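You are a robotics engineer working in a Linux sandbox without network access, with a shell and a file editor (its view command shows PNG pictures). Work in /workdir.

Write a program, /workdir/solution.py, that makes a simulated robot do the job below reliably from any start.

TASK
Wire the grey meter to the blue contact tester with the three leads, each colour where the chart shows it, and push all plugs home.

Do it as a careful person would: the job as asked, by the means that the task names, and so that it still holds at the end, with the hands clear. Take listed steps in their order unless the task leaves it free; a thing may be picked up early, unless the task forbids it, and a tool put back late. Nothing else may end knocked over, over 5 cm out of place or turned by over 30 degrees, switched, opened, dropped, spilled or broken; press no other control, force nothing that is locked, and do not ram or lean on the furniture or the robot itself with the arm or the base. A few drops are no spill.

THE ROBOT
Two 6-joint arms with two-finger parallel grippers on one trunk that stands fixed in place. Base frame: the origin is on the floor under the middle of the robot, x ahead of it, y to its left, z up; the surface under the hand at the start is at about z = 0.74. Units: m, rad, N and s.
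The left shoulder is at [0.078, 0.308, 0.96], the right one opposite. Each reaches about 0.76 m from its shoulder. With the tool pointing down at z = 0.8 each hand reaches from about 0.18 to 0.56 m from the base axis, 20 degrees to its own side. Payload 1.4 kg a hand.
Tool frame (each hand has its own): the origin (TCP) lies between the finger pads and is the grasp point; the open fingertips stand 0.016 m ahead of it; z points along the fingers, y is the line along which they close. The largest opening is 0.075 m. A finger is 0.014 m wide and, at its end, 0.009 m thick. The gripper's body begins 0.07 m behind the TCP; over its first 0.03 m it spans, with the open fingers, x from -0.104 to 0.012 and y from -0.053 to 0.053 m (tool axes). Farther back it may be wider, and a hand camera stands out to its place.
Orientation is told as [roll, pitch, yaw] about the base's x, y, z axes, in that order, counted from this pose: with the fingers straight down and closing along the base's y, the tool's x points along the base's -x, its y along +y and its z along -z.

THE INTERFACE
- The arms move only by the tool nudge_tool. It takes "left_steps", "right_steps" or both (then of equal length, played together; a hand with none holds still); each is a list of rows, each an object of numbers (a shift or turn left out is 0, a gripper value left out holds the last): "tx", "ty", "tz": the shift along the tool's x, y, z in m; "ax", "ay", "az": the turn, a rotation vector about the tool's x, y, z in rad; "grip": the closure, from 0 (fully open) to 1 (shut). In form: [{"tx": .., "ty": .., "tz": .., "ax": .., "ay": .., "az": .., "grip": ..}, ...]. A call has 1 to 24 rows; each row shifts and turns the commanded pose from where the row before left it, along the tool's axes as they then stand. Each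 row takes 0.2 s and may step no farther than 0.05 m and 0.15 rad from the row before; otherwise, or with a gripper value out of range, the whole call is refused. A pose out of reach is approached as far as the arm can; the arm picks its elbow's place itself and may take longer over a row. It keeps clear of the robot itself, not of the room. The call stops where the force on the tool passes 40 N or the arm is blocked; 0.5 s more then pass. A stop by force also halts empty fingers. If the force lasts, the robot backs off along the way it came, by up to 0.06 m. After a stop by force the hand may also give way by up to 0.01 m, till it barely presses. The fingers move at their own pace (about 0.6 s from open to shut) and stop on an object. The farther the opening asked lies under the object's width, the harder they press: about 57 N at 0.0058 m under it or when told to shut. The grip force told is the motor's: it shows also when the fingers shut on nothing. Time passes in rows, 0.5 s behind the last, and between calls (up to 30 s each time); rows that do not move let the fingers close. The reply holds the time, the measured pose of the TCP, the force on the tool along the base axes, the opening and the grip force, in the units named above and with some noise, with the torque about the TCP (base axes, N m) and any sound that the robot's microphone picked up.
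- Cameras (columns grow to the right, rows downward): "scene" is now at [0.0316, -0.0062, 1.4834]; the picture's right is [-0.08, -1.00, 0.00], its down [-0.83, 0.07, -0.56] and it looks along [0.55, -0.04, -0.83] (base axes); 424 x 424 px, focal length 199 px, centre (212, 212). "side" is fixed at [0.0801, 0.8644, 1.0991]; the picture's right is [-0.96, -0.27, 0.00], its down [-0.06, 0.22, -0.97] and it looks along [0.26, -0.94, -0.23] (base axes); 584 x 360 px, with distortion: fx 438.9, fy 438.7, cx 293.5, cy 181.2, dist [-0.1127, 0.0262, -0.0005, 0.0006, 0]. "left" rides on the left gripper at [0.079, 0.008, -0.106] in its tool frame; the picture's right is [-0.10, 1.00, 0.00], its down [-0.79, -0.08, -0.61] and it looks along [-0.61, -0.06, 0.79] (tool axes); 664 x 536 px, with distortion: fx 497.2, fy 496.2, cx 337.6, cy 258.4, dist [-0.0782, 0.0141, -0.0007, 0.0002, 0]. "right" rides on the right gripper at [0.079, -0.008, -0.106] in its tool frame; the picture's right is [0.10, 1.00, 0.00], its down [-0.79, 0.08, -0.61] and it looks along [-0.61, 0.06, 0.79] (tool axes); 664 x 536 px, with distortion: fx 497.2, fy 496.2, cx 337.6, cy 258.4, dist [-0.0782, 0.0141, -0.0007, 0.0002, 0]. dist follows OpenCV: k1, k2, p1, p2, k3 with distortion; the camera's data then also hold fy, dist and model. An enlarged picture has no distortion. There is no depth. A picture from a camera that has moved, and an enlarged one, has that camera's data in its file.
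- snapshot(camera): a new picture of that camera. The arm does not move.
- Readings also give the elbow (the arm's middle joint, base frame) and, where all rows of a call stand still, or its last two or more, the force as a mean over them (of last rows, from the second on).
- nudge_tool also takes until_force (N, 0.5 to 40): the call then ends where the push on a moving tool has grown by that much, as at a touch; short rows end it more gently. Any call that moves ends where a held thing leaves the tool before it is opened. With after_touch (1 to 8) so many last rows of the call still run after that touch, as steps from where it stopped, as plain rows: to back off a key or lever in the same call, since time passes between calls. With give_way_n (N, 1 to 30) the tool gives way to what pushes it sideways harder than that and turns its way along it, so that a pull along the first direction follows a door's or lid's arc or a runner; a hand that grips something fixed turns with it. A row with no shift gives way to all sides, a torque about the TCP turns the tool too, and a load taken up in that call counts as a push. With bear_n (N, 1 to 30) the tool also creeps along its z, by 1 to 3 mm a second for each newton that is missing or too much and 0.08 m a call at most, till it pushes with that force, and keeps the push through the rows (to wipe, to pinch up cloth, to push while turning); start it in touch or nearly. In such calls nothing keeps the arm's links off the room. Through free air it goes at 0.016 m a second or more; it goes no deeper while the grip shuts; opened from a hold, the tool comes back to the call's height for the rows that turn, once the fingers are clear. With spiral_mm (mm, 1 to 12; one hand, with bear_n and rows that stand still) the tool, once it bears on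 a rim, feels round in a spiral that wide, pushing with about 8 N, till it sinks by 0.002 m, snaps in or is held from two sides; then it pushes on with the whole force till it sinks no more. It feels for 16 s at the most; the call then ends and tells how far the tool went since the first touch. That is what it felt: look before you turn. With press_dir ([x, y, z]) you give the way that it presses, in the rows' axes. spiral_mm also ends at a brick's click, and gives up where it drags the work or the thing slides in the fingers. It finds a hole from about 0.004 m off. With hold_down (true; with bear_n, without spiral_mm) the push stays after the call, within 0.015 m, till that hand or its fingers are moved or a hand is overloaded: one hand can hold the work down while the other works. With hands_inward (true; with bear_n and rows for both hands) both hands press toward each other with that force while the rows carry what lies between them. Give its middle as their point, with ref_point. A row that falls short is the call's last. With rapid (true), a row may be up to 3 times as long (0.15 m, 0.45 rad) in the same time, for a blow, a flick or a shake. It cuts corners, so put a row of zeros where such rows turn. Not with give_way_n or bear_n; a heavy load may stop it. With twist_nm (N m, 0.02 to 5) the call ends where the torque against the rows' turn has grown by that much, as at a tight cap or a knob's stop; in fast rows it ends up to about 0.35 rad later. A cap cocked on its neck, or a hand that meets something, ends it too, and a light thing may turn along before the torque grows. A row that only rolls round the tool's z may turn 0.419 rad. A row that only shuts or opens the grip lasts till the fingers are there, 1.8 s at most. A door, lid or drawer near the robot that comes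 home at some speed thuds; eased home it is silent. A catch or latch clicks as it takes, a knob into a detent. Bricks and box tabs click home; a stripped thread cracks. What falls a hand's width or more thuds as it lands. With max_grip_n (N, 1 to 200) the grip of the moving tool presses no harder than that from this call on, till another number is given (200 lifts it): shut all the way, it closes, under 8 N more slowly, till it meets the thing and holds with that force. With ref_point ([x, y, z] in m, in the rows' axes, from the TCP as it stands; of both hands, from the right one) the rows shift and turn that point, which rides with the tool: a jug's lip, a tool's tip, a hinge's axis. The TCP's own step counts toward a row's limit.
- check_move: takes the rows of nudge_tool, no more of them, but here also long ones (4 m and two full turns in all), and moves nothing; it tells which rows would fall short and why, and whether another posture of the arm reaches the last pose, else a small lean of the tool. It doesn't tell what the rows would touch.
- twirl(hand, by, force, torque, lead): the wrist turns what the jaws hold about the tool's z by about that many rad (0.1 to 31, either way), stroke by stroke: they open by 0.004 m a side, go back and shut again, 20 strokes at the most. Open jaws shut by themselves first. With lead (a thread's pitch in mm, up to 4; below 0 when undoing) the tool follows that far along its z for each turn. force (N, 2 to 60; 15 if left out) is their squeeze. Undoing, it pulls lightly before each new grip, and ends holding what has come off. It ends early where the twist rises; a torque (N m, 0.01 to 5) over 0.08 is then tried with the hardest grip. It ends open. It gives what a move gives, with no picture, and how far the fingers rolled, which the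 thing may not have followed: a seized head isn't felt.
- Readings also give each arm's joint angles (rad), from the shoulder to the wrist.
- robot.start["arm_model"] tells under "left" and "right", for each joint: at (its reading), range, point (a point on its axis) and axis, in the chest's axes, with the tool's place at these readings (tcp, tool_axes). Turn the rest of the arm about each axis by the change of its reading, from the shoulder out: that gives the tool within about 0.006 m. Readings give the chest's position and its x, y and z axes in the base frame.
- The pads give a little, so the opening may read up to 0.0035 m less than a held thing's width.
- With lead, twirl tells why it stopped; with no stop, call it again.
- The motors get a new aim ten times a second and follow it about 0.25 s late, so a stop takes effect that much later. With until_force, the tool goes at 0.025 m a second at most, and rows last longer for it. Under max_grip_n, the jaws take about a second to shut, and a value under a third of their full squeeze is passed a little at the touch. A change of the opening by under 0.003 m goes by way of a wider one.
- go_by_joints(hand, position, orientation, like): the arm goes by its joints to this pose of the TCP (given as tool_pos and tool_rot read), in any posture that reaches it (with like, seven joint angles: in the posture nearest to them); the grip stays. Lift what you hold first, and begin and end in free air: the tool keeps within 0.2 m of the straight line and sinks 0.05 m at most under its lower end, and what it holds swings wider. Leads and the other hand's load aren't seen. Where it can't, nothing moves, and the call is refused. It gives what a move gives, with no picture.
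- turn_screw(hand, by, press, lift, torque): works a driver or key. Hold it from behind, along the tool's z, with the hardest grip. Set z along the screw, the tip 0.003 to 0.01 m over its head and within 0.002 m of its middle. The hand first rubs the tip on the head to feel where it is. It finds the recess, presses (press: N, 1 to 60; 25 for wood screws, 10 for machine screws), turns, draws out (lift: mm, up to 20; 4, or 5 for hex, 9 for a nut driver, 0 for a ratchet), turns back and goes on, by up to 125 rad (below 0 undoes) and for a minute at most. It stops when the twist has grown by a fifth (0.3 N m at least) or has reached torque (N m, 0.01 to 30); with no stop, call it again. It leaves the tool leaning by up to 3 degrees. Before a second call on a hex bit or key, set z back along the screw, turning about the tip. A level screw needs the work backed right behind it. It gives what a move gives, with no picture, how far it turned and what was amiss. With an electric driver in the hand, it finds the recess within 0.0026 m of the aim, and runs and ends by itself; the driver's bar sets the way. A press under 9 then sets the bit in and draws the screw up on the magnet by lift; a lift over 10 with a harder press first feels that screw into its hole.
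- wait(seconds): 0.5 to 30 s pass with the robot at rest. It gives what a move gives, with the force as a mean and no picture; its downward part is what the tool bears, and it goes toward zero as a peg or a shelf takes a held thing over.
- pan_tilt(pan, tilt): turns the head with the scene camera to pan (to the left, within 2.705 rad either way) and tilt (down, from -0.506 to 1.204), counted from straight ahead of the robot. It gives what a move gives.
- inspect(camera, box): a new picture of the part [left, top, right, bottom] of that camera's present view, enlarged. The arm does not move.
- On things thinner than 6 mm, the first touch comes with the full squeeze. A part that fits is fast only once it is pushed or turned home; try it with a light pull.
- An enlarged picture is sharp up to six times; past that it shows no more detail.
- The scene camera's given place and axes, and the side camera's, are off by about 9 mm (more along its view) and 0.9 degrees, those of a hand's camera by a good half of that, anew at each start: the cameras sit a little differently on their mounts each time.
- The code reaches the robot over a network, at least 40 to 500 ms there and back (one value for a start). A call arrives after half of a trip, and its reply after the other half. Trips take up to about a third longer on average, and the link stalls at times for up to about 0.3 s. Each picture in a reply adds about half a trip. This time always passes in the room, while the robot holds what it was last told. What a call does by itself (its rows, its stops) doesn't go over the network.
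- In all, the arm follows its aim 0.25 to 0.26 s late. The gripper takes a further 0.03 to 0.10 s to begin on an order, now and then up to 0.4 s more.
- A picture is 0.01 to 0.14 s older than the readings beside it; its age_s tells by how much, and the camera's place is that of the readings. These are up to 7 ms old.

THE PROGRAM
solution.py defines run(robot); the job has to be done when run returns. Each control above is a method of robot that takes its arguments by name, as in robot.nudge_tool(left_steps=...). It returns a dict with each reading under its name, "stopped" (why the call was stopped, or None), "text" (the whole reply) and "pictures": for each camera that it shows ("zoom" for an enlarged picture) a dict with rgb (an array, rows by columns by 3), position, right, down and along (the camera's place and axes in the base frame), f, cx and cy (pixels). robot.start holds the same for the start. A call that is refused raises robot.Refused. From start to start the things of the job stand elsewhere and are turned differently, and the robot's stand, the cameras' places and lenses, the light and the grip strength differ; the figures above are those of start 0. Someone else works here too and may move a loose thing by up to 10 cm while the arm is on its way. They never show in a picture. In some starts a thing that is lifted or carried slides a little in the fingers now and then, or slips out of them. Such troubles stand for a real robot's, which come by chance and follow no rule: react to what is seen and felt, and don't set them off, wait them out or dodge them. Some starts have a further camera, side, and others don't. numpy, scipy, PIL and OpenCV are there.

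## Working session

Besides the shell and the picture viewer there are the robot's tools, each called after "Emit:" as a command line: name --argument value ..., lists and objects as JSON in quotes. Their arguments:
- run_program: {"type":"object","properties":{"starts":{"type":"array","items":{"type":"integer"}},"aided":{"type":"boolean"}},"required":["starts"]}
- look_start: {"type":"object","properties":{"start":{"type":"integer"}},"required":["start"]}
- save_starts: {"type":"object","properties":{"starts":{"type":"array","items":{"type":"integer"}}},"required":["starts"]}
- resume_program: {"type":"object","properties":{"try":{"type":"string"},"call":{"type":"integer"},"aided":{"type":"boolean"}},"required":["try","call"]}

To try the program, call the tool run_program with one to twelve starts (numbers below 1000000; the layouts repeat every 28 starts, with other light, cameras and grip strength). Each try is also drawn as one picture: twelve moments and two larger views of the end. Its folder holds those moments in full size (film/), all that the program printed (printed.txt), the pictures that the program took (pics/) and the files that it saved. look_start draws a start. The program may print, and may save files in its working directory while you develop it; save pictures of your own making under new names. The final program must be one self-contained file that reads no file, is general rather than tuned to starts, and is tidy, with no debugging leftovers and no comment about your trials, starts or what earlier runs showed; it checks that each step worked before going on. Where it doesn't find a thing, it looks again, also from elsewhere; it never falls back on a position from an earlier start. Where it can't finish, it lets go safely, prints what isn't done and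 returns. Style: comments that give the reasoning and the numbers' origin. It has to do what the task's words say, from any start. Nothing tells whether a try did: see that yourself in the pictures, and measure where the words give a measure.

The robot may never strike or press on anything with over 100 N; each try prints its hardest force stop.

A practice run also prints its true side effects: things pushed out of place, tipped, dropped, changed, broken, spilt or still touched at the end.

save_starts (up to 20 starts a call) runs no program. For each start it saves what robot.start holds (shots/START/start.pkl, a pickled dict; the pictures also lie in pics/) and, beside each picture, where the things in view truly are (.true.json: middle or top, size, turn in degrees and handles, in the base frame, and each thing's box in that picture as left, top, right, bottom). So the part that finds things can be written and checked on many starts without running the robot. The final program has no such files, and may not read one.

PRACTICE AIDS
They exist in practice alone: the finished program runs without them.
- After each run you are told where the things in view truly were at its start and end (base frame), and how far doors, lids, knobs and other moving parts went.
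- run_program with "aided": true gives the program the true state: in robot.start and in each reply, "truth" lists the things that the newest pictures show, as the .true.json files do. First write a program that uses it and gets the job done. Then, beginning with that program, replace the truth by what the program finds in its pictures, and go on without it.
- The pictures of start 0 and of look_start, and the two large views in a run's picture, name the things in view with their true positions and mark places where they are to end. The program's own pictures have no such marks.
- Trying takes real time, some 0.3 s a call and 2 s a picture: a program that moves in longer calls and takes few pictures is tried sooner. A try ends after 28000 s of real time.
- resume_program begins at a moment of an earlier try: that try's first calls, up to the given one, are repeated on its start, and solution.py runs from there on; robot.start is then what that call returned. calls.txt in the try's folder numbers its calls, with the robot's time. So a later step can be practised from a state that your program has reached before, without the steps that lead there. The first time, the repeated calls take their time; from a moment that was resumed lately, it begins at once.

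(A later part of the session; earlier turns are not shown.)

```bash
cd /workdir && ls -la . src dev tmp runs | head -120 && cat src/10_geometry.py src/20_view.py
```

```text
.:
total 72
drwxr-xr-x  9 agent agent  4096 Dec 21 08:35 .
drwxr-xr-x 22 root  root   4096 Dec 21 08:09 ..
drwxr-xr-x  2 agent agent  4096 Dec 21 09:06 dev
drwxr-xr-x  2 agent agent  4096 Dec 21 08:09 pics
drwxr-xr-x 29 agent agent  4096 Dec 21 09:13 runs
drwxr-xr-x 30 agent agent  4096 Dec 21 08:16 shots
-rw-r--r--  1 agent agent 33988 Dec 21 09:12 solution.py
drwxr-xr-x  2 agent agent  4096 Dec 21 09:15 src
drwxr-xr-x  3 agent agent  4096 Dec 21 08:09 start0
drwxr-xr-x  2 agent agent  4096 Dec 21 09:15 tmp

dev:
total 68
drwxr-xr-x 2 agent agent 4096 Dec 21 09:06 .
drwxr-xr-x 9 agent agent 4096 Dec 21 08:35 ..
-rw-r--r-- 1 agent agent 1202 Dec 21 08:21 base.py
-rw-r--r-- 1 agent agent 1182 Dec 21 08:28 cam.py
-rw-r--r-- 1 agent agent  968 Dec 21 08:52 common.py
-rw-r--r-- 1 agent agent  897 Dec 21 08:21 e1.py
-rw-r--r-- 1 agent agent 2029 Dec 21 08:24 e2.py
-rw-r--r-- 1 agent agent 4346 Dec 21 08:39 e3.py
-rw-r--r-- 1 agent agent 1655 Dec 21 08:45 e4.py
-rw-r--r-- 1 agent agent 3222 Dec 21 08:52 e5.py
-rw-r--r-- 1 agent agent 1594 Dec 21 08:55 e6.py
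-rw-r--r-- 1 agent agent 2036 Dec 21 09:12 e7.py
-rw-r--r-- 1 agent agent 1756 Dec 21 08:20 kin.py
-rw-r--r-- 1 agent agent  837 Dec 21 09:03 lib.py
-rw-r--r-- 1 agent agent 1053 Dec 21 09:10 load.py
-rw-r--r-- 1 agent agent  680 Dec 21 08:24 logger.py

runs:
total 116
drwxr-xr-x 29 agent agent 4096 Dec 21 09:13 .
drwxr-xr-x  9 agent agent 4096 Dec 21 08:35 ..
drwxr-xr-x  4 agent agent 4096 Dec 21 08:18 003_start0
drwxr-xr-x  4 agent agent 4096 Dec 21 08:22 004_start0
drwxr-xr-x  4 agent agent 4096 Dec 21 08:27 005_start0
drwxr-xr-x  4 agent agent 4096 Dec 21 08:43 006_start0
drwxr-xr-x  4 agent agent 4096 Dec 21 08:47 007_start0
drwxr-xr-x  4 agent agent 4096 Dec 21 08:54 008_start0
drwxr-xr-x  4 agent agent 4096 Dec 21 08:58 009_start0
drwxr-xr-x  4 agent agent 4096 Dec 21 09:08 010_start0
drwxr-xr-x  4 agent agent 4096 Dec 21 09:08 010_start1
drwxr-xr-x  4 agent agent 4096 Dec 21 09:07 010_start16
drwxr-xr-x  4 agent agent 4096 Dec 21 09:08 010_start20
drwxr-xr-x  4 agent agent 4096 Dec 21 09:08 010_start22
drwxr-xr-x  4 agent agent 4096 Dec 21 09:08 010_start24
drwxr-xr-x  4 agent agent 4096 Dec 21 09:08 010_start25
drwxr-xr-x  4 agent agent 4096 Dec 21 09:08 010_start26
drwxr-xr-x  4 agent agent 4096 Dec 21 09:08 010_start3
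drwxr-xr-x  4 agent agent 4096 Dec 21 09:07 010_start5
drwxr-xr-x  4 agent agent 4096 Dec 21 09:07 010_start6
drwxr-xr-x  4 agent agent 4096 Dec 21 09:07 010_start8
drwxr-xr-x  4 agent agent 4096 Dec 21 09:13 011_start1
drwxr-xr-x  4 agent agent 4096 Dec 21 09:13 011_start16
drwxr-xr-x  4 agent agent 4096 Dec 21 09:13 011_start20
drwxr-xr-x  4 agent agent 4096 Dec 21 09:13 011_start24
drwxr-xr-x  4 agent agent 4096 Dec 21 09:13 011_start3
drwxr-xr-x  4 agent agent 4096 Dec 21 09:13 011_start5
drwxr-xr-x  4 agent agent 4096 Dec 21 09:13 011_start6
drwxr-xr-x  4 agent agent 4096 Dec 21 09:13 011_start8

src:
total 56
drwxr-xr-x 2 agent agent 4096 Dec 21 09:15 .
drwxr-xr-x 9 agent agent 4096 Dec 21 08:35 ..
-rw-r--r-- 1 agent agent 2643 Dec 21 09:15 10_geometry.py
-rw-r--r-- 1 agent agent 5196 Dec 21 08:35 20_view.py
-rw-r--r-- 1 agent agent 8031 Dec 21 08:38 30_boxes.py
-rw-r--r-- 1 agent agent 9049 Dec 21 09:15 40_plugs.py
-rw-r--r-- 1 agent agent 5480 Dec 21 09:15 45_survey.py
-rw-r--r-- 1 agent agent 7682 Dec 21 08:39 50_arm.py

tmp:
total 8624
drwxr-xr-x 2 agent agent    4096 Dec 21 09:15 .
drwxr-xr-x 9 agent agent    4096 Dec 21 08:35 ..
-rw-r--r-- 1 agent agent 2206242 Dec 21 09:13 a.png
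-rw-r--r-- 1 agent agent    3424 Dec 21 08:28 ba.py
-rw-r--r-- 1 agent agent    1664 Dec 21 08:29 fp.py
-rw-r--r-- 1 agent agent     419 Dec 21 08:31 fp2.py
-rw-r--r-- 1 agent agent    1514 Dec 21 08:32 fp3.py
-rw-r--r-- 1 agent agent    1095 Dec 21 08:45 k.py
-rw-r--r-- 1 agent agent     895 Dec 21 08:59 k2.py
-rw-r--r-- 1 agent agent     763 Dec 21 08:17 m.py
-rw-r--r-- 1 agent agent     618 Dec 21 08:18 mont.py
-rw-r--r-- 1 agent agent     597 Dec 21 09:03 pl.py
-rw-r--r-- 1 agent agent    1125 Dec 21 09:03 pl2.py
-rw-r--r-- 1 agent agent    9648 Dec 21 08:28 poses.pkl
-rw-r--r-- 1 agent agent    1275 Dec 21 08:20 reach.py
-rw-r--r-- 1 agent agent    1644 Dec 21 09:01 reach2.py
-rw-r--r-- 1 agent agent    2388 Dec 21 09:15 s1.py
-rw-r--r-- 1 agent agent 2835138 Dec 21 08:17 scenes0.png
-rw-r--r-- 1 agent agent 2765807 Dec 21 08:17 scenes1.png
-rw-r--r-- 1 agent agent  920342 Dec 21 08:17 scenes2.png
-rw-r--r-- 1 agent agent    1937 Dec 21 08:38 t1.py
-rw-r--r-- 1 agent agent    1257 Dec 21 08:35 tips.py
-rw-r--r-- 1 agent agent    1392 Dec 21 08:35 tips2.py
-rw-r--r-- 1 agent agent     432 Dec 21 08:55 v.py
-rw-r--r-- 1 agent agent     622 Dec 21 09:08 w.py
import itertools

import cv2
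import numpy as np
from scipy.ndimage import gaussian_filter1d, map_coordinates
from scipy.optimize import least_squares
from scipy.spatial.transform import Rotation

MM = 0.001
DEG = np.pi / 180
UP = np.array([0.0, 0.0, 1.0])
TABLE = 0.74                          # height of the work surface, from the robot's description

COLOURS = ("red", "yellow", "black")

# The boxes' make, measured in pictures. A box's frame lies in the middle of its row of sockets:
# x into the box, y to the left, z up.
SOCKET_Y = np.array([67.5, 22.5, -22.5, -67.5]) * MM      # left to right, as on the chart
SOCKET_Z = TABLE + 45 * MM
RING = 8.6 * MM                       # radius of the dark disc round each hole
BOX_HALF_WIDTH, BOX_DEPTH = 100 * MM, 130 * MM
BOX_TOP = {"meter": 72 * MM, "tester": 35 * MM}           # above the sockets
PLATE = ((-0.08, 0.164), (-0.433, 0.433), (0.805, 0.856))  # the robot's own stand, base frame

# The plugs' make. A plug's frame lies on its axis at the front of its body, x along the pin.
FLAT = 6.7 * MM                       # half the width of the eight-sided body
BODY, BEVEL, TAIL, PIN = 29 * MM, 1.9 * MM, 10.1 * MM, 14.2 * MM
BEVEL_FLAT, TAIL_RADII, CABLE = 5.55 * MM, (4.35 * MM, 2.95 * MM), 2.1 * MM


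# ---------------------------------------------------------------- poses (4 x 4 matrices)

def turn(vector):
    return cv2.Rodrigues(np.asarray(vector, float))[0]


def turn_of(matrix):
    return Rotation.from_matrix(matrix).as_rotvec()


def pose(rotation=np.eye(3), place=(0, 0, 0)):
    result = np.eye(4)
    result[:3, :3], result[:3, 3] = rotation, place
    return result


def shift(x=0.0, y=0.0, z=0.0):
    return pose(place=(x, y, z))


def twist(six):
    """The pose of a rotation vector followed by a shift."""
    return pose(turn(six[:3]), six[3:6])


def inverse(frame):
    return pose(frame[:3, :3].T, -frame[:3, :3].T @ frame[:3, 3])


def apply(frame, points):
    return np.asarray(points, float) @ frame[:3, :3].T + frame[:3, 3]


def level(place, heading):
    return pose(turn(UP * heading), place)


def heading_of(frame):
    return np.arctan2(frame[1, 0], frame[0, 0])


def distance(a, b):
    return np.linalg.norm(a[:3, 3] - b[:3, 3])


def cuboid(*spans):
    """The corners of a box from its three (low, high) spans."""
    return np.array(list(itertools.product(*spans)), float)


def unit(vectors):
    return vectors / (np.linalg.norm(vectors, axis=-1, keepdims=True) + 1e-12)


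def leaning(lean):
    """The tool's axes with the fingers pointing down and, by lean, toward +x."""
    return turn([0, -lean, 0]) @ np.diag([-1.0, 1.0, -1.0])


# ---------------------------------------------------------------- pictures

class View:
    """A picture with its lens and the best known pose of its camera."""

    def __init__(self, picture, frame=None):
        self.rgb = picture["rgb"].astype(np.float32)
        self.size = np.array(self.rgb.shape[1::-1])
        self.focal = np.array([picture["f"], picture.get("fy", picture["f"])])
        self.centre = np.array([picture["cx"], picture["cy"]]) - 0.5      # pixel middles are whole
        self.dist = np.array(picture.get("dist", np.zeros(5)), float)
        axes = np.array([picture["right"], picture["down"], picture["along"]]).T
        told = pose(Rotation.from_matrix(axes).as_matrix(), picture["position"])
        self.frame = told if frame is None else frame

    def pixels(self, points):
        local = apply(inverse(self.frame), points)
        depth = np.maximum(local[..., 2], 1e-3)
        x, y = local[..., 0] / depth, local[..., 1] / depth
        k1, k2, p1, p2, _ = self.dist
        r2 = np.minimum(x * x + y * y, 2.0)       # the lens model does not hold far outside
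        radial = 1 + k1 * r2 + k2 * r2 * r2
        bent = np.stack([x * radial + 2 * p1 * x * y + p2 * (r2 + 2 * x * x),
                         y * radial + 2 * p2 * x * y + p1 * (r2 + 2 * y * y)], -1)
        return bent * self.focal + self.centre

    def rays(self, pixels):
        """Directions through the pixels, scaled to a depth of 1."""
        flat = (np.asarray(pixels, float) - self.centre) / self.focal
        flat = cv2.undistortPoints(flat.reshape(-1, 1, 2), np.eye(3), self.dist).reshape(flat.shape)
        return np.concatenate([flat, np.ones_like(flat[..., :1])], -1) @ self.frame[:3, :3].T

    def on_plane(self, pixels, point, normal):
        rays, eye = self.rays(pixels), self.frame[:3, 3]
        return eye + rays * ((point - eye) @ normal / (rays @ normal))[..., None]

    def inside(self, pixels, border=0):
        return np.all((pixels >= border) & (pixels <= self.size - 1 - border), -1)

    def flatten(self, points, image=None):
        """The picture resampled on a grid of points, and which of these it shows."""
        pixels = self.pixels(points).astype(np.float32)
        flat = cv2.remap(self.rgb if image is None else image, pixels[..., 0], pixels[..., 1],
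                         cv2.INTER_LINEAR, borderMode=cv2.BORDER_REPLICATE)
        return flat, self.inside(pixels)

    def box_round(self, points):
        """The box [left, top, right, bottom] to enlarge so that it shows these points."""
        pixels = self.pixels(points).reshape(-1, 2)
        share = np.clip((np.ptp(pixels, axis=0) / self.size).max(), 1 / 6, 1)     # sharp up to 6x
        span = self.size * share
        corner = np.clip((pixels.min(0) + pixels.max(0) - span) / 2, 0, self.size - span)
        return [int(round(value)) for value in (*corner, *(corner + span))]


def sample(image, pixels):
    where = [pixels[..., 1], pixels[..., 0]]
    if image.ndim == 2:
        return map_coordinates(image, where, order=1, mode="nearest")
    return np.stack([sample(image[..., i], pixels) for i in range(image.shape[2])], -1)


def grid(frame, axis_a, values_a, axis_b, values_b):
    """Points of a plane of the frame: rows run along axis_a, columns along axis_b."""
    local = np.zeros((len(values_a), len(values_b), 3))
    local[..., axis_a], local[..., axis_b] = np.meshgrid(values_a, values_b, indexing="ij")
    return apply(frame, local)


def mean_under(image, mask):
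    return cv2.filter2D(image, -1, (mask / mask.sum()).astype(np.float32),
                        borderType=cv2.BORDER_REPLICATE)


def peaks(score, least, spacing, most):
    """(row, column, value) of the highest points of a score picture, best first."""
    score, found = score.astype(np.float32), []
    while len(found) < most and score.max() > least:
        row, column = np.unravel_index(score.argmax(), score.shape)
        found.append((row, column, float(score[row, column])))
        cv2.circle(score, (int(column), int(row)), int(spacing), float(least) - 1, -1)
    return found


def summit(profiles):
    """Where each profile (last axis) is highest, to a fraction of a step, and how high."""
    top = np.clip(profiles.argmax(-1), 1, profiles.shape[-1] - 2)[..., None]
    a, b, c = (np.take_along_axis(profiles, top + i, -1)[..., 0] for i in (-1, 0, 1))
    return top[..., 0] + np.clip(0.5 * (a - c) / np.minimum(a - 2 * b + c, -1e-9), -1, 1), b


def colour_match(rgb, neutral, colour):
    """0 to 1: how much each pixel has a lead's colour. Ratios to a neutral surface in the same
    picture take out light and colour cast. The ramps lie between the leads' own values (log ratios
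    of 1.1 and more) and those of shadows, brass and the robot's dark grey."""
    red, green, blue = np.moveaxis(np.log((rgb + 8) / (neutral + 8)), -1, 0)
    value, low, high = {"red": (red - np.maximum(green, blue), 0.25, 0.65),
                        "yellow": (np.minimum(red, green) - blue, 0.35, 0.85),
                        "black": (-np.maximum(np.maximum(red, green), blue), 0.45, 0.95)}[colour]
    return np.clip((value - low) / (high - low), 0, 1).astype(np.float32)
```

```bash
cd /workdir && cat src/30_boxes.py src/40_plugs.py
```

```text
# ---------------------------------------------------------------- seeing the boxes

def socket_rows(view, middle, reach):
    """(score, frame) of every row of four dark discs at the sockets' height, best first."""
    span = np.arange(-reach, reach, MM)
    points = grid(shift(middle[0], middle[1], SOCKET_Z), 0, span, 1, span)
    flat, shown = view.flatten(points)
    light = np.log(flat.max(2) + 10)
    # On this level plane an upright disc is drawn out along the line of sight by 1 / slope.
    sight = np.r_[middle[:2], SOCKET_Z] - view.frame[:3, 3]
    slope, along = -sight[2] / np.linalg.norm(sight[:2]), unit(sight[:2])
    x, y = np.mgrid[-30:31, -30:31]
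    a, b = (x * along[0] + y * along[1]) * slope, y * along[0] - x * along[1]
    radius, sector = np.hypot(a, b), np.floor(np.arctan2(a, b) / (np.pi / 3)) % 6
    # A disc (8.6 mm) is darker than the face in every direction, which a letter or a lead is not.
    around = np.min([mean_under(light, (radius > 10.5) & (radius < 13) & (sector == i))
                     for i in range(6)], axis=0)
    within = np.max([mean_under(light, (radius > 3) & (radius < 7) & (sector // 2 == i))
                     for i in range(3)], axis=0)
    found = peaks((around - within) * shown, 0.2, 15, 40)
    spots = np.array([points[row, column] for row, column, _ in found]).reshape(-1, 3)
    rows = []
    for i, j in itertools.combinations(range(len(spots)), 2):
        # The pitch is 45 mm; a hand camera that is not yet levelled misjudges it by up to a fifth.
        if 108 * MM < np.linalg.norm(spots[i] - spots[j]) < 165 * MM:
            gaps = np.linalg.norm(np.linspace(spots[i], spots[j], 4)[:, None] - spots, axis=2)
            if gaps.min(1).max() < 4 * MM:
                four = gaps.argmin(1)
                centre, inward = spots[four].mean(0), unit(np.cross(spots[i] - spots[j], UP))
                if inward @ (centre - view.frame[:3, 3]) < 0:
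                    inward, four = -inward, four[::-1]
                frame = level(centre, np.arctan2(inward[1], inward[0]))
                rows.append((min(found[k][2] for k in four), frame, view.pixels(spots[four])))
    return sorted(rows, key=lambda row: -row[0])


def face_name(view, frame):
    """Which box a face belongs to, by the colour between its sockets."""
    between = apply(frame, [[0, y, z] for y in (-45 * MM, 0, 45 * MM) for z in (-8 * MM, 0)])
    red, _, blue = np.median(sample(view.rgb, view.pixels(between)), axis=0)
    return "tester" if blue > 1.8 * red else "meter"      # about 3 for the blue, 1.1 for the grey


def fit_frame(view, frame, model, pixels, scale, slack):
    """The frame that puts the model's points on these pixels. Points off by much more than scale
    count little; slack (rad, m) is how far the given frame is trusted."""
    def misses(six):
        off = (view.pixels(apply(frame @ twist(six), model)) - pixels) / scale
        soft = off / (1 + (off ** 2).sum(1, keepdims=True)) ** 0.4
        return np.r_[soft.ravel(), six / np.repeat(slack, 3)]
    return frame @ twist(least_squares(misses, np.zeros(6), x_scale=np.repeat(slack, 3)).x)


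def fit_rings(view, frame, pixels):
    """A face's full pose from the outlines of its four discs, or None if they do not fit."""
    centres = np.c_[np.zeros(4), SOCKET_Y, np.zeros(4)]
    frame = fit_frame(view, frame, centres, pixels, 3.0, (0.1, 0.05))
    angles = np.linspace(0, 2 * np.pi, 48, endpoint=False)
    spokes = np.c_[0 * angles, np.cos(angles), np.sin(angles)]
    for reach in (2.5 * MM, 1.5 * MM, 1.2 * MM):
        radii = RING + np.linspace(-reach, reach, 41)
        lines = centres[:, None, None] + spokes[None, :, None] * radii[None, None, :, None]
        # Blue is the channel in which both faces are lighter than the discs.
        profiles = sample(view.rgb[..., 2], view.pixels(apply(frame, lines)))
        edge, _ = summit(gaussian_filter1d(profiles, 3, order=1))
        rim = centres[:, None] + spokes * np.interp(edge, np.arange(41), radii)[..., None]
        seen = view.pixels(apply(frame, rim))

        def misses(x):                # blur moves the outline alike all round: x[6] takes that up
            face = frame @ twist(x)
            local = apply(inverse(face), view.on_plane(seen, face[:3, 3], face[:3, 0]))
            return (np.linalg.norm(local - centres[:, None], axis=2) - RING - x[6]).ravel() / (0.1 * MM)
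        fit = least_squares(misses, np.zeros(7), loss="cauchy", x_scale=[0.01] * 3 + [MM] * 4)
        frame = frame @ twist(fit.x)
    return frame if np.abs(fit.fun).reshape(4, -1).mean(1).max() < 2.5 else None


class Face:
    """A box's front as first seen, cut into patches. Once plugs and fingers hide the discs, the
    lettering still tells where the face is."""

    STEP = MM / 3
    HALF = 18                         # a patch is 12 mm wide: about one letter

    def __init__(self, view, frame):
        self.heights = np.arange(32 * MM, -42 * MM, -self.STEP)
        self.widths = np.arange(95 * MM, -95 * MM, -self.STEP)
        flat, shown = view.flatten(grid(frame, 2, self.heights, 1, self.widths))
        self.image = cv2.GaussianBlur(flat.mean(2), (0, 0), 1.0)
        size = 2 * self.HALF + 1
        whole = cv2.erode(shown.astype(np.uint8), np.ones((size, size)), borderValue=0)
        detail = cv2.cornerMinEigenVal(self.image, size - 10) * whole
        self.spots = [spot[:2] for spot in peaks(detail, 0.12 * detail.max(), 16, 90)]

    def matches(self, view, frame, reach):
        """The patches that show again within reach of where the frame puts them."""
        pad, half = int(reach / self.STEP), self.HALF
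        heights = self.heights[0] - self.STEP * np.arange(-pad, len(self.heights) + pad)
        widths = self.widths[0] - self.STEP * np.arange(-pad, len(self.widths) + pad)
        flat, shown = view.flatten(grid(frame, 2, heights, 1, widths))
        image = cv2.GaussianBlur(flat.mean(2), (0, 0), 1.0)
        model, seen = [], []
        for row, column in self.spots:
            patch = self.image[row - half:row + half + 1, column - half:column + half + 1]
            window = image[row - half:row + half + 2 * pad + 1, column - half:column + half + 2 * pad + 1]
            score = cv2.matchTemplate(window, patch, cv2.TM_CCOEFF_NORMED)
            i, j = np.unravel_index(score.argmax(), score.shape)
            whole = shown[row + i - half:row + i + half + 1, column + j - half:column + j + half + 1].all()
            if score[i, j] > 0.8 and whole and 0 < min(i, j) and max(i, j) < 2 * pad:
                model.append([0, self.widths[column], self.heights[row]])
                seen.append([0, self.widths[column] - self.STEP * (summit(score[i])[0] - pad),
                             self.heights[row] - self.STEP * (summit(score[:, j])[0] - pad)])
        return np.reshape(model, (-1, 3)), np.reshape(seen, (-1, 3))

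    def track(self, view, frame, reach):
        """The face's pose, if it lies within reach of this frame; else None."""
        pixel = np.linalg.norm(frame[:3, 3] - view.frame[:3, 3]) / view.focal[0]
        for reach, scale in ((reach, 1.5 * MM), (3 * MM, 0.4 * MM), (1.5 * MM, 0.15 * MM)):
            model, seen = self.matches(view, frame, reach)
            if len(model) < 8:
                return None
            pixels = view.pixels(apply(frame, seen))
            # Discs and letters repeat, so start from the shift that most patches agree on.
            moves = seen - model
            agree = np.linalg.norm(moves[:, None] - moves, axis=2) < 4 * MM
            frame = frame @ shift(*np.median(moves[agree[agree.sum(1).argmax()]], axis=0))
            frame = fit_frame(view, frame, model, pixels, scale / pixel, (3 * DEG, 20 * MM))
        good = np.linalg.norm(view.pixels(apply(frame, model)) - pixels, axis=1) * pixel < 0.35 * MM
        # A pose needs points that are spread both ways over the face.
        if good.sum() < 8 or np.any(np.ptp(model[good, 1:], axis=0) < (40 * MM, 15 * MM)):
            return None
        return frame


# ---------------------------------------------------------------- seeing the plugs

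def solid(rings, sides):
    """Corners and edges of a convex prism with these (x, half width) rings. Each edge comes with the
    outward normals of its two faces."""
    angles = (np.arange(sides) + 0.5) * 2 * np.pi / sides
    circle = np.c_[0 * angles, np.cos(angles), np.sin(angles)] / np.cos(np.pi / sides)
    corners = np.array([circle * half + [x, 0, 0] for x, half in rings])
    after = np.roll(corners, -1, axis=1)
    normals = unit(np.cross(corners[1:] - corners[:-1], after[:-1] - corners[:-1]))
    ends = np.tile([[[1.0, 0, 0]]], (1, sides, 1))
    faces = np.concatenate([ends, normals, -ends])
    round_edges = np.stack([corners, after, faces[:-1], faces[1:]], 2)
    long_edges = np.stack([corners[:-1], corners[1:], normals, np.roll(normals, 1, axis=1)], 2)
    return corners.reshape(-1, 3), np.concatenate([round_edges, long_edges]).reshape(-1, 4, 3)


REAR = -BODY - BEVEL
BODY_CORNERS, BODY_EDGES = solid([(0, FLAT), (-BODY, FLAT), (REAR, BEVEL_FLAT)], 8)
TAIL_CORNERS, TAIL_EDGES = solid([(REAR, TAIL_RADII[0]), (REAR - TAIL, TAIL_RADII[1])], 16)
LEAD_CORNERS, _ = solid([(REAR - TAIL, CABLE), (REAR - TAIL - 10 * MM, CABLE)], 8)


def hull_mask(shape, *point_sets):
    mask = np.zeros(shape, np.uint8)
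    for points in point_sets:
        cv2.fillConvexPoly(mask, cv2.convexHull(np.round(points * 8).astype(np.int32)), 1, shift=3)
    return mask


class Ground:
    """A picture thrown onto the level of the lying plugs' axes, at 1 px per mm, rows along x."""

    def __init__(self, view, middle, reach, table=None, hidden=()):
        span = np.arange(-reach, reach, MM)
        self.eye = view.frame[:3, 3]
        self.points = grid(shift(middle[0], middle[1], TABLE + FLAT), 0, span, 1, span)
        flat, self.shown = view.flatten(self.points)
        self.shown &= apply(inverse(view.frame), self.points)[..., 2] > 0
        for corners in hidden:
            self.shown &= hull_mask(self.shown.shape, self.cells(corners)[:, ::-1]) == 0
        if table is None:             # most of what lies round a plug is table
            table = np.median(flat[self.shown], axis=0) if self.shown.any() else np.full(3, 128.0)
        self.table = table
        self.match = {colour: colour_match(flat, table, colour) * self.shown for colour in COLOURS}

    def cells(self, points):
        """(row, column) at which the camera shows these points."""
        drop = np.maximum(self.eye[2] - points[..., 2:], MM)
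        thrown = self.eye + (points - self.eye) * (self.eye[2] - self.points[0, 0, 2]) / drop
        return (thrown - self.points[0, 0])[..., :2] / MM

    def plugs(self, colour):
        """(score, frame) of what looks like a plug of this colour, best first."""
        match, found = np.pad(self.match[colour], 75), []
        disc = np.hypot(*np.mgrid[-5:6, -5:6]) <= 5           # fits into a body, not into a lead
        wide = mean_under(self.match[colour], disc) - mean_under(self.match[colour], np.ones((41, 41)))
        for row, column, _ in peaks(wide, 0.4, 22, 8):
            scores = [self.likeness(match[row:row + 151, column:column + 151], self.points[row, column], heading)
                      for heading in np.arange(0, 360, 10) * DEG]
            step, i, j = np.unravel_index(np.argmax(scores), np.shape(scores))
            frame = level(self.points[row, column] + [(i - 15) * MM, (j - 15) * MM, 0], step * 10 * DEG)
            found.append((np.max(scores), frame @ shift(BODY / 2)))
        found.sort(key=lambda plug: -plug[0])
        return [(score, frame) for i, (score, frame) in enumerate(found)
                if score > 0.5 and all(distance(frame, other) > 12 * MM for _, other in found[:i])]

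    def likeness(self, window, place, heading):
        """How well a plug with this heading fits at each cell within 15 mm of the place. A plug is
        coloured over its body and tail and not beside or ahead of them, which tells it from a lead or
        a patch of that colour, and tells its front from its rear."""
        def drawn(*solids):
            frame = level(place, heading) @ shift(BODY / 2)
            parts = [self.cells(apply(frame, part)) - self.cells(place) + 60 for part in solids]
            return hull_mask((121, 121), *[part[:, ::-1] for part in parts])

        def mean(mask):
            return cv2.matchTemplate(window, mask.astype(np.float32), cv2.TM_CCORR) / max(mask.sum(), 1)
        body, whole = drawn(BODY_CORNERS), drawn(BODY_CORNERS, TAIL_CORNERS, LEAD_CORNERS)
        away = cv2.distanceTransform(1 - whole, cv2.DIST_L2, 3)
        border = (away > 1.5) & (away < 5.5) & (cv2.distanceTransform(1 - body, cv2.DIST_L2, 3) < 8)
        ahead = drawn(BODY_CORNERS + [14 * MM, 0, 0]) & (away > 3)
        tail = drawn(TAIL_CORNERS, LEAD_CORNERS) & (1 - body)
        fill = mean(cv2.erode(body, np.ones((3, 3))))
        return np.minimum(fill, 0.75 * fill + 0.3 * mean(tail)) - mean(border) - 0.4 * mean(ahead)


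def plug_marks(view, frame):
    """Short pieces of the edges that the camera sees of a plug at this pose: their ends in the
    plug's frame, their normals in the picture, and which of them lie on its outline."""
    eye = apply(inverse(frame), view.frame[:3, 3])
    pieces, outline = [], []
    for edges, inner in ((BODY_EDGES, True), (TAIL_EDGES, False)):
        facing = np.einsum("eij,ej->ei", edges[:, 2:], eye - edges[:, 0]) > 0
        for (a, b, _, _), count in zip(edges, facing.sum(1)):
            if count == 1 or (count == 2 and inner):
                cuts = np.linspace(a, b, int(np.linalg.norm(a - b) / (3.5 * MM)) + 2)
                pieces += zip(cuts[:-1], cuts[1:])
                outline += [(count == 1, inner)] * (len(cuts) - 1)
    pieces, (outline, of_body) = np.array(pieces), np.array(outline).T
    ends = view.pixels(apply(frame, pieces))
    middles, normals = ends.mean(1), unit(ends[:, 1] - ends[:, 0]) @ [[0, 1], [-1, 0]]
    body, tail, lead = (view.pixels(apply(frame, part))
                        for part in (BODY_CORNERS, TAIL_CORNERS, LEAD_CORNERS))
    centres = np.where(of_body[:, None], body.mean(0), tail.mean(0))
    normals *= np.sign(((middles - centres) * normals).sum(1, keepdims=True))

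    def covered(part):
        hull = cv2.convexHull(part.astype(np.float32))
        return np.array([cv2.pointPolygonTest(hull, tuple(map(float, m)), True) > -2 for m in middles])
    hidden = covered(lead) | np.where(of_body, covered(tail), covered(body))
    keep = ~hidden & view.inside(middles, 6) & (np.linalg.norm(ends[:, 1] - ends[:, 0], axis=1) > 2)
    return pieces[keep], normals[keep], outline[keep]


def fit_plug(view, match, frame, slack, reaches, blocked=None):
    """Draw a plug's pose onto the edges in the picture: first its outline onto the colour's border,
    then all edges onto the steepest change nearby. slack (3 rad, 3 m, in the plug's axes) is how far
    the given pose is trusted. Returns the pose and the share of the outline that was found."""
    first, slack, six = frame, np.asarray(slack), np.zeros(6)
    pixel = distance(frame, view.frame) / view.focal[0]
    for reach in reaches:
        pieces, normals, outline = plug_marks(view, frame)
        spots = apply(frame, pieces[:, :1] + np.linspace(0.15, 0.85, 6)[:, None] * np.diff(pieces, axis=1))
        offsets = np.arange(-1.0, 1.01, 0.05) * max(reach / pixel, 2.0)
        lines = view.pixels(spots)[:, :, None] + normals[:, None, None] * offsets[:, None]
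        blur = max(0.8 / (offsets[1] - offsets[0]), 1.0)
        drop = -gaussian_filter1d(sample(match, lines).mean(1), 2 * blur, order=1) * 5 * blur
        change = np.linalg.norm(gaussian_filter1d(sample(view.rgb, lines).mean(1), blur, axis=1, order=1),
                                axis=2) * 2.5 * blur
        near = np.exp(-0.5 * (offsets / offsets[-1]) ** 2)
        if reach > 0.9 * MM:
            where, height = summit(drop * near)
            weight = np.clip(height / 0.5, 0, 1) * outline
        else:
            where, height = summit(change * near)
            weight = np.clip((height - 2) / 12, 0, 1) * np.where(outline, 1, 0.6)
        weight *= (where > 1) & (where < len(offsets) - 2)
        if blocked is not None:
            weight *= sample(blocked, lines[:, :, len(offsets) // 2]).max(1) < 0.5
        model = pieces.mean(1)
        target = view.pixels(apply(frame, model)) + normals * np.interp(where, np.arange(41), offsets)[:, None]
        scale = max(reach / 5 / pixel, 0.4)

        def gaps(six):
            return ((view.pixels(apply(first @ twist(six), model)) - target) * normals).sum(1)

        def misses(six):
            off = gaps(six) / scale
            return np.r_[weight * off / (1 + off ** 2) ** 0.4, six / slack]
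        six = least_squares(misses, six, x_scale=[0.01] * 3 + [MM] * 3, xtol=1e-4, ftol=1e-4).x
        frame = first @ twist(six)
    found = weight * np.exp(-0.5 * (gaps(six) / max(0.15 * MM / pixel, 0.6)) ** 2)
    return frame, found[outline].mean(), found.mean()
```

```bash
cd /workdir && cat src/45_survey.py src/50_arm.py
```

```text
# ---------------------------------------------------------------- the head's camera

def box_corners(name, frame, margin=0.0):
    return apply(frame, cuboid((-margin, BOX_DEPTH + margin), np.array([-1, 1]) * (BOX_HALF_WIDTH + margin),
                               (TABLE - SOCKET_Z, BOX_TOP[name] + margin)))


def enlarged(robot, points):
    """The head's view, with the part that shows these points pieced together from enlarged pictures.
    Tiles of 125 px make a plug ten pixels wide."""
    view = View(robot.snapshot(camera="scene")["pictures"]["scene"])
    pixels = np.clip(view.pixels(points), 0, view.size)
    low, high = pixels.min(0), pixels.max(0)
    counts = np.maximum(np.ceil((high - low) / 125), 1).astype(int)
    size = max(int(((high - low) / counts).max()) + 4, 71)
    corners = [np.clip(np.linspace(a, b - size, n) if n > 1 else [(a + b - size) / 2], 0, limit - size)
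               for a, b, n, limit in zip(low, high, counts, view.size)]
    view.rgb = cv2.resize(view.rgb, None, fx=4, fy=4)
    view.size, view.focal, view.centre = view.size * 4, view.focal * 4, view.centre * 4 + 1.5
    for left, top in itertools.product(*corners):
        box = [int(left), int(top), int(left) + size, int(top) + size]
        tile = View(robot.inspect(camera="scene", box=box)["pictures"]["zoom"])
        scale = view.focal / tile.focal
        cv2.warpAffine(tile.rgb, np.c_[np.diag(scale), view.centre - scale * tile.centre],
                       tuple(map(int, view.size)), view.rgb, borderMode=cv2.BORDER_TRANSPARENT)
    return view


def blue_patches(rgb):
    """(middle, left, top, width, height) of the blue patches in a picture, largest first. The blue
    paint's log ratio of blue to red lies about 1 over that of white and grey things."""
    blueness = np.log((rgb[..., 2] + 8) / (rgb[..., 0] + 8))
    mask = (blueness > np.percentile(blueness, 70) + 0.4).astype(np.uint8)
    _, _, stats, middles = cv2.connectedComponentsWithStats(cv2.morphologyEx(mask, cv2.MORPH_CLOSE, np.ones((3, 3))))
    return [(middles[i], *stats[i, :4]) for i in np.argsort(-stats[1:, 4]) + 1 if stats[i, 4] > 80]


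def boxes_in(view, near):
    """The frames of the boxes that stand within 0.4 m of this point, by name."""
    boxes = {}
    for _, frame, _ in socket_rows(view, near, 0.4):
        boxes.setdefault(face_name(view, frame), frame)
    return boxes


def wall_in(view, middle, table):
    """A frame on the table's right edge, where a tan wall rises: x along it, y away from it."""
    def share(frame):
        """Along how much of this line there is table inside and a warmer colour outside."""
        flat, _ = view.flatten(grid(frame, 0, np.arange(-0.22, 0.16, 0.01), 1, np.arange(-0.68, -0.12, 0.002)))
        tint = np.log((flat + 8) / (table + 8))
        warm = tint[..., 0] - tint[..., 2]
        inside = (np.abs(warm) < 0.15) & (np.abs(tint[..., 1]) < 0.6)
        runs = [cv2.blur(part.astype(np.float32), (12, 1)) for part in (warm > 0.2, inside)]
        return (runs[0][:, :-12] * runs[1][:, 12:]).mean(0)
    frames = [middle @ level([0, 0, 0], heading) for heading in np.arange(-25, 25.5, 0.5) * DEG]
    shares = np.array([share(frame) for frame in frames])
    i, j = np.unravel_index(shares.argmax(), shares.shape)
    return frames[i] @ shift(y=-0.68 + (j + 5.5) * 0.002) if shares[i, j] > 0.25 else None


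def chart_in(view, frame):
    """{colour: (meter's socket, tester's socket)} as the chart shows it, or None. The chart has a row of
    eight dots, the last four on a blue panel, in the order of the sockets; each wire ends in two of them.
    frame stands on the table under the chart and faces it."""
    flat, _ = view.flatten(grid(frame, 2, np.arange(0.60, 0.15, -MM), 1, np.arange(0.42, -0.42, -MM)))
    panels = blue_patches(flat)
    if not panels:
        return None
    _, left, top, width, height = panels[0]
    # A dot's radius is a twentieth of the panel's width; the row lies in the panel's lowest quarter.
    y, x = np.mgrid[-20:21, -20:21]
    radius = np.hypot(x, y) / (0.052 * width)
    smooth = cv2.GaussianBlur(np.log(flat + 20), (0, 0), 0.8)
    edges = np.minimum(np.hypot(*np.gradient(smooth, axis=(0, 1))).max(2), 0.1)
    sector = np.floor(np.arctan2(y, x) / (np.pi / 2) + 0.5) % 4
    score = np.min([mean_under(edges, (np.abs(radius - 1) < 0.25) & (sector == i)) for i in range(4)], axis=0) \
        - mean_under(edges, radius < 0.4)
    score[:top + int(0.7 * height)], score[top + int(1.02 * height):] = 0, 0
    score[:, left + width:], score[:, :max(left - int(1.5 * width), 0)] = 0, 0
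    dots = np.array(sorted(peaks(score, 0.015, 0.15 * width, 8), key=lambda dot: dot[1])).reshape(-1, 3)
    if len(dots) < 8 or np.sum(dots[:, 1] > left) != 4:
        return None
    steps = np.diff(dots[:, 1].reshape(2, 4))
    if np.any(np.ptp(steps, axis=1) > 0.25 * steps.mean(1)):
        return None
    inks = np.array([flat[int(row) - 2:int(row) + 3, int(column) - 2:int(column) + 3].mean((0, 1))
                     for row, column, _ in dots])
    paper = inks[inks.min(1).argmax()]                        # an unused socket's dot is white
    names = np.array([next((colour for colour in COLOURS if colour_match(ink, paper, colour) > 0.6), "")
                      for ink in inks]).reshape(2, 4)
    if any(np.any((names == colour).sum(1) != 1) for colour in COLOURS):
        return None
    return {colour: tuple(map(int, (names == colour).argmax(1))) for colour in COLOURS}


# ---------------------------------------------------------------- the arms

WIDEST = 75 * MM
# The corner of a fingertip on the camera's side, in the tool frame, and how far its highest point in
# a picture lies outside the pad. With a leaning tool this corner is the hand's lowest point.
TIP, TIP_OUTSIDE = np.array([6.5, 0, 14.5]) * MM, 1.8 * MM


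class Chain:
    """An arm's joints, from robot.start["arm_model"], to tell which poses it can take."""

    JOINTS = [0, 1, 3, 4, 5, 6]       # the third of the seven readings belongs to no joint

    def __init__(self, start, side):
        model = start["arm_model"][side]
        chest = pose(np.array(start["chest axes"]).T, start["chest position"])
        self.at, self.limits, points, axes = (np.array(model[key])[self.JOINTS]
                                              for key in ("at", "range", "point", "axis"))
        self.points, self.axes = apply(chest, points), unit(axes @ chest[:3, :3].T)
        self.tool = chest @ pose(Rotation.from_matrix(np.array(model["tool_axes"]).T).as_matrix(),
                                 model["tcp"])

    def forward(self, angles):
        frame, points, axes = np.eye(4), [], []
        for point, axis, angle in zip(self.points, self.axes, angles - self.at):
            points.append(apply(frame, point))
            axes.append(frame[:3, :3] @ axis)
            rotation = turn(axis * angle)
            frame = frame @ pose(rotation, point - rotation @ point)
        return frame @ self.tool, np.array(points), np.array(axes)

    def solve(self, target):
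        """Joint angles for a pose and the least room (rad) to a joint's end; below 0 if out of reach."""
        angles = self.at.copy()
        for _ in range(30):
            tool, points, axes = self.forward(angles)
            miss = np.r_[target[:3, 3] - tool[:3, 3], 0.3 * turn_of(target[:3, :3] @ tool[:3, :3].T)]
            if np.linalg.norm(miss) < 0.3 * MM:
                return angles, np.min(np.abs(self.limits - angles[:, None]))
            slopes = np.r_[np.cross(axes, tool[:3, 3] - points).T, 0.3 * axes.T]
            step = slopes.T @ np.linalg.solve(slopes @ slopes.T + 1e-4 * np.eye(6), miss)
            angles = np.clip(angles + step * min(1, 0.5 / np.abs(step).max()), *self.limits.T)
        return angles, -1.0


class Hand:
    """One arm. Poses that go in and out are true ones, as far as pictures have corrected the motors'
    readings (tilt, sag) and the camera's place on the gripper (mount)."""

    def __init__(self, robot, side):
        self.robot, self.side = robot, side
        self.chain = Chain(robot.start, side)
        self.tilt, self.sag = np.eye(3), 0.0
        self.note(robot.start)
        self.aim = self.read
        self.mount = inverse(self.read) @ View(robot.start["pictures"][side]).frame

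    def note(self, reply):
        self.reply = reply
        rotation = Rotation.from_euler("xyz", reply[self.side + "_tool_rot"]).as_matrix()
        self.read = pose(rotation @ leaning(0), reply[self.side + "_tool_pos"])
        self.opening = reply[self.side + "_opening"]
        self.force = np.array(reply.get(self.side + "_mean force", reply[self.side + "_ft_force"]))

    @property
    def pose(self):
        return pose(self.tilt @ self.read[:3, :3], self.read[:3, 3] - UP * self.sag)

    def as_read(self, true):
        return pose(self.tilt.T @ true[:3, :3], true[:3, 3] + UP * self.sag)

    def rows(self, aims, step):
        """Rows that lead from the present aim through these aims, in straight legs."""
        rows, start = [], self.aim
        for aim in aims:
            swing, way = turn_of(start[:3, :3].T @ aim[:3, :3]), aim[:3, 3] - start[:3, 3]
            count = int(max(np.linalg.norm(way) / step, np.linalg.norm(swing) / min(5 * step, 0.14))) + 1
            for i in range(count):
                along = (start[:3, :3] @ turn(swing * i / count)).T @ way
                rows.append(dict(zip(("tx", "ty", "tz", "ax", "ay", "az"),
                                     map(float, np.r_[along, swing] / count))))
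            start = aim
        return rows

    def send(self, rows, **options):
        """Play rows. False if the robot cut them short; its aim is then where the tool stands."""
        for first in range(0, len(rows), 24):
            self.note(self.robot.nudge_tool(**{self.side + "_steps": rows[first:first + 24]}, **options))
            if self.reply["stopped"] or "short" in self.reply["text"]:
                self.aim = self.read
                return False
        return True

    def move(self, *poses, step=30 * MM, **options):
        aims = [self.as_read(true) for true in poses]
        done = self.send(self.rows(aims, step), **options)
        if done:
            self.aim = aims[-1]
        return done

    def nudge(self, way, step=5 * MM, **options):
        """Shift the aim along the base axes, keeping whatever lead it has on the tool."""
        aim = shift(*way) @ self.aim
        done = self.send(self.rows([aim], step), **options)
        if done:
            self.aim = aim
        return done

    def settle(self, target, within):
        """Joint friction leaves the tool about a millimetre off its aim: work that off."""
        self.move(target, step=10 * MM)
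        for _ in range(6):
            miss = target[:3, 3] - self.pose[:3, 3]
            if np.linalg.norm(miss) < within:
                break
            self.nudge(0.7 * miss)

    def grip(self, opening):
        self.send([{"grip": float(1 - opening / WIDEST)}])

    def look(self, at=None):
        """A picture of the hand's camera; enlarged to the points at, if these are given."""
        frame = self.pose @ self.mount
        if at is None:
            return View(self.robot.snapshot(camera=self.side)["pictures"][self.side], frame)
        box = View(self.robot.start["pictures"][self.side], frame).box_round(at)
        return View(self.robot.inspect(camera=self.side, box=box)["pictures"]["zoom"], frame)

    def tips_seen(self, view):
        """Where the picture puts the middle between the fingertips, in the tool frame; None if they do
        not stand out. The fingers are dark wedges that point to the top of the picture."""
        light = view.rgb.max(2)
        y, x = np.mgrid[-14:15, -14:15]
        wedge, clear = (y > 2) & (np.abs(x) < 2 + y / 6), (np.hypot(x, y) > 5) & (y < np.abs(x) - 9)
        score = np.log(cv2.erode(cv2.blur(light, (3, 3)), clear.astype(np.uint8)) + 5) \
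            - np.log(cv2.dilate(cv2.blur(light, (3, 3)), wedge.astype(np.uint8)) + 5)
        half, tips = self.opening / 2 + TIP_OUTSIDE, []
        for u, v in view.pixels(apply(self.pose, TIP + [[0, -half, 0], [0, half, 0]])).astype(int):
            found = peaks(score[v - 55:v + 56, u - 55:u + 56], 0.25, 1, 1)     # 55 px are 15 mm
            if not found:
                return None
            u, v = u + found[0][1] - 55, v + found[0][0] - 55
            fine = cv2.resize(light[v - 10:v + 11, u - 8:u + 9], None, fx=4, fy=4,
                              interpolation=cv2.INTER_CUBIC)
            rows, columns = np.nonzero(fine < (np.median(fine[:16]) + np.percentile(fine, 5)) / 2)
            if len(rows) == 0:
                return None
            top = [columns[rows < rows.min() + 5].mean() + 0.5, rows.min()]
            tips.append(np.array(top) / 4 - 0.5 + [u - 8, v - 10])
        rays = view.rays(tips) @ self.pose[:3, :3]
        rays /= np.linalg.norm(rays[:, [0, 2]], axis=1, keepdims=True)
        left, right = self.mount[:3, 3] + rays * 2 * half / (rays[1, 1] - rays[0, 1])
        return (left + right) / 2 if np.abs(right - left)[[0, 2]].max() < 1.5 * MM else None
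```

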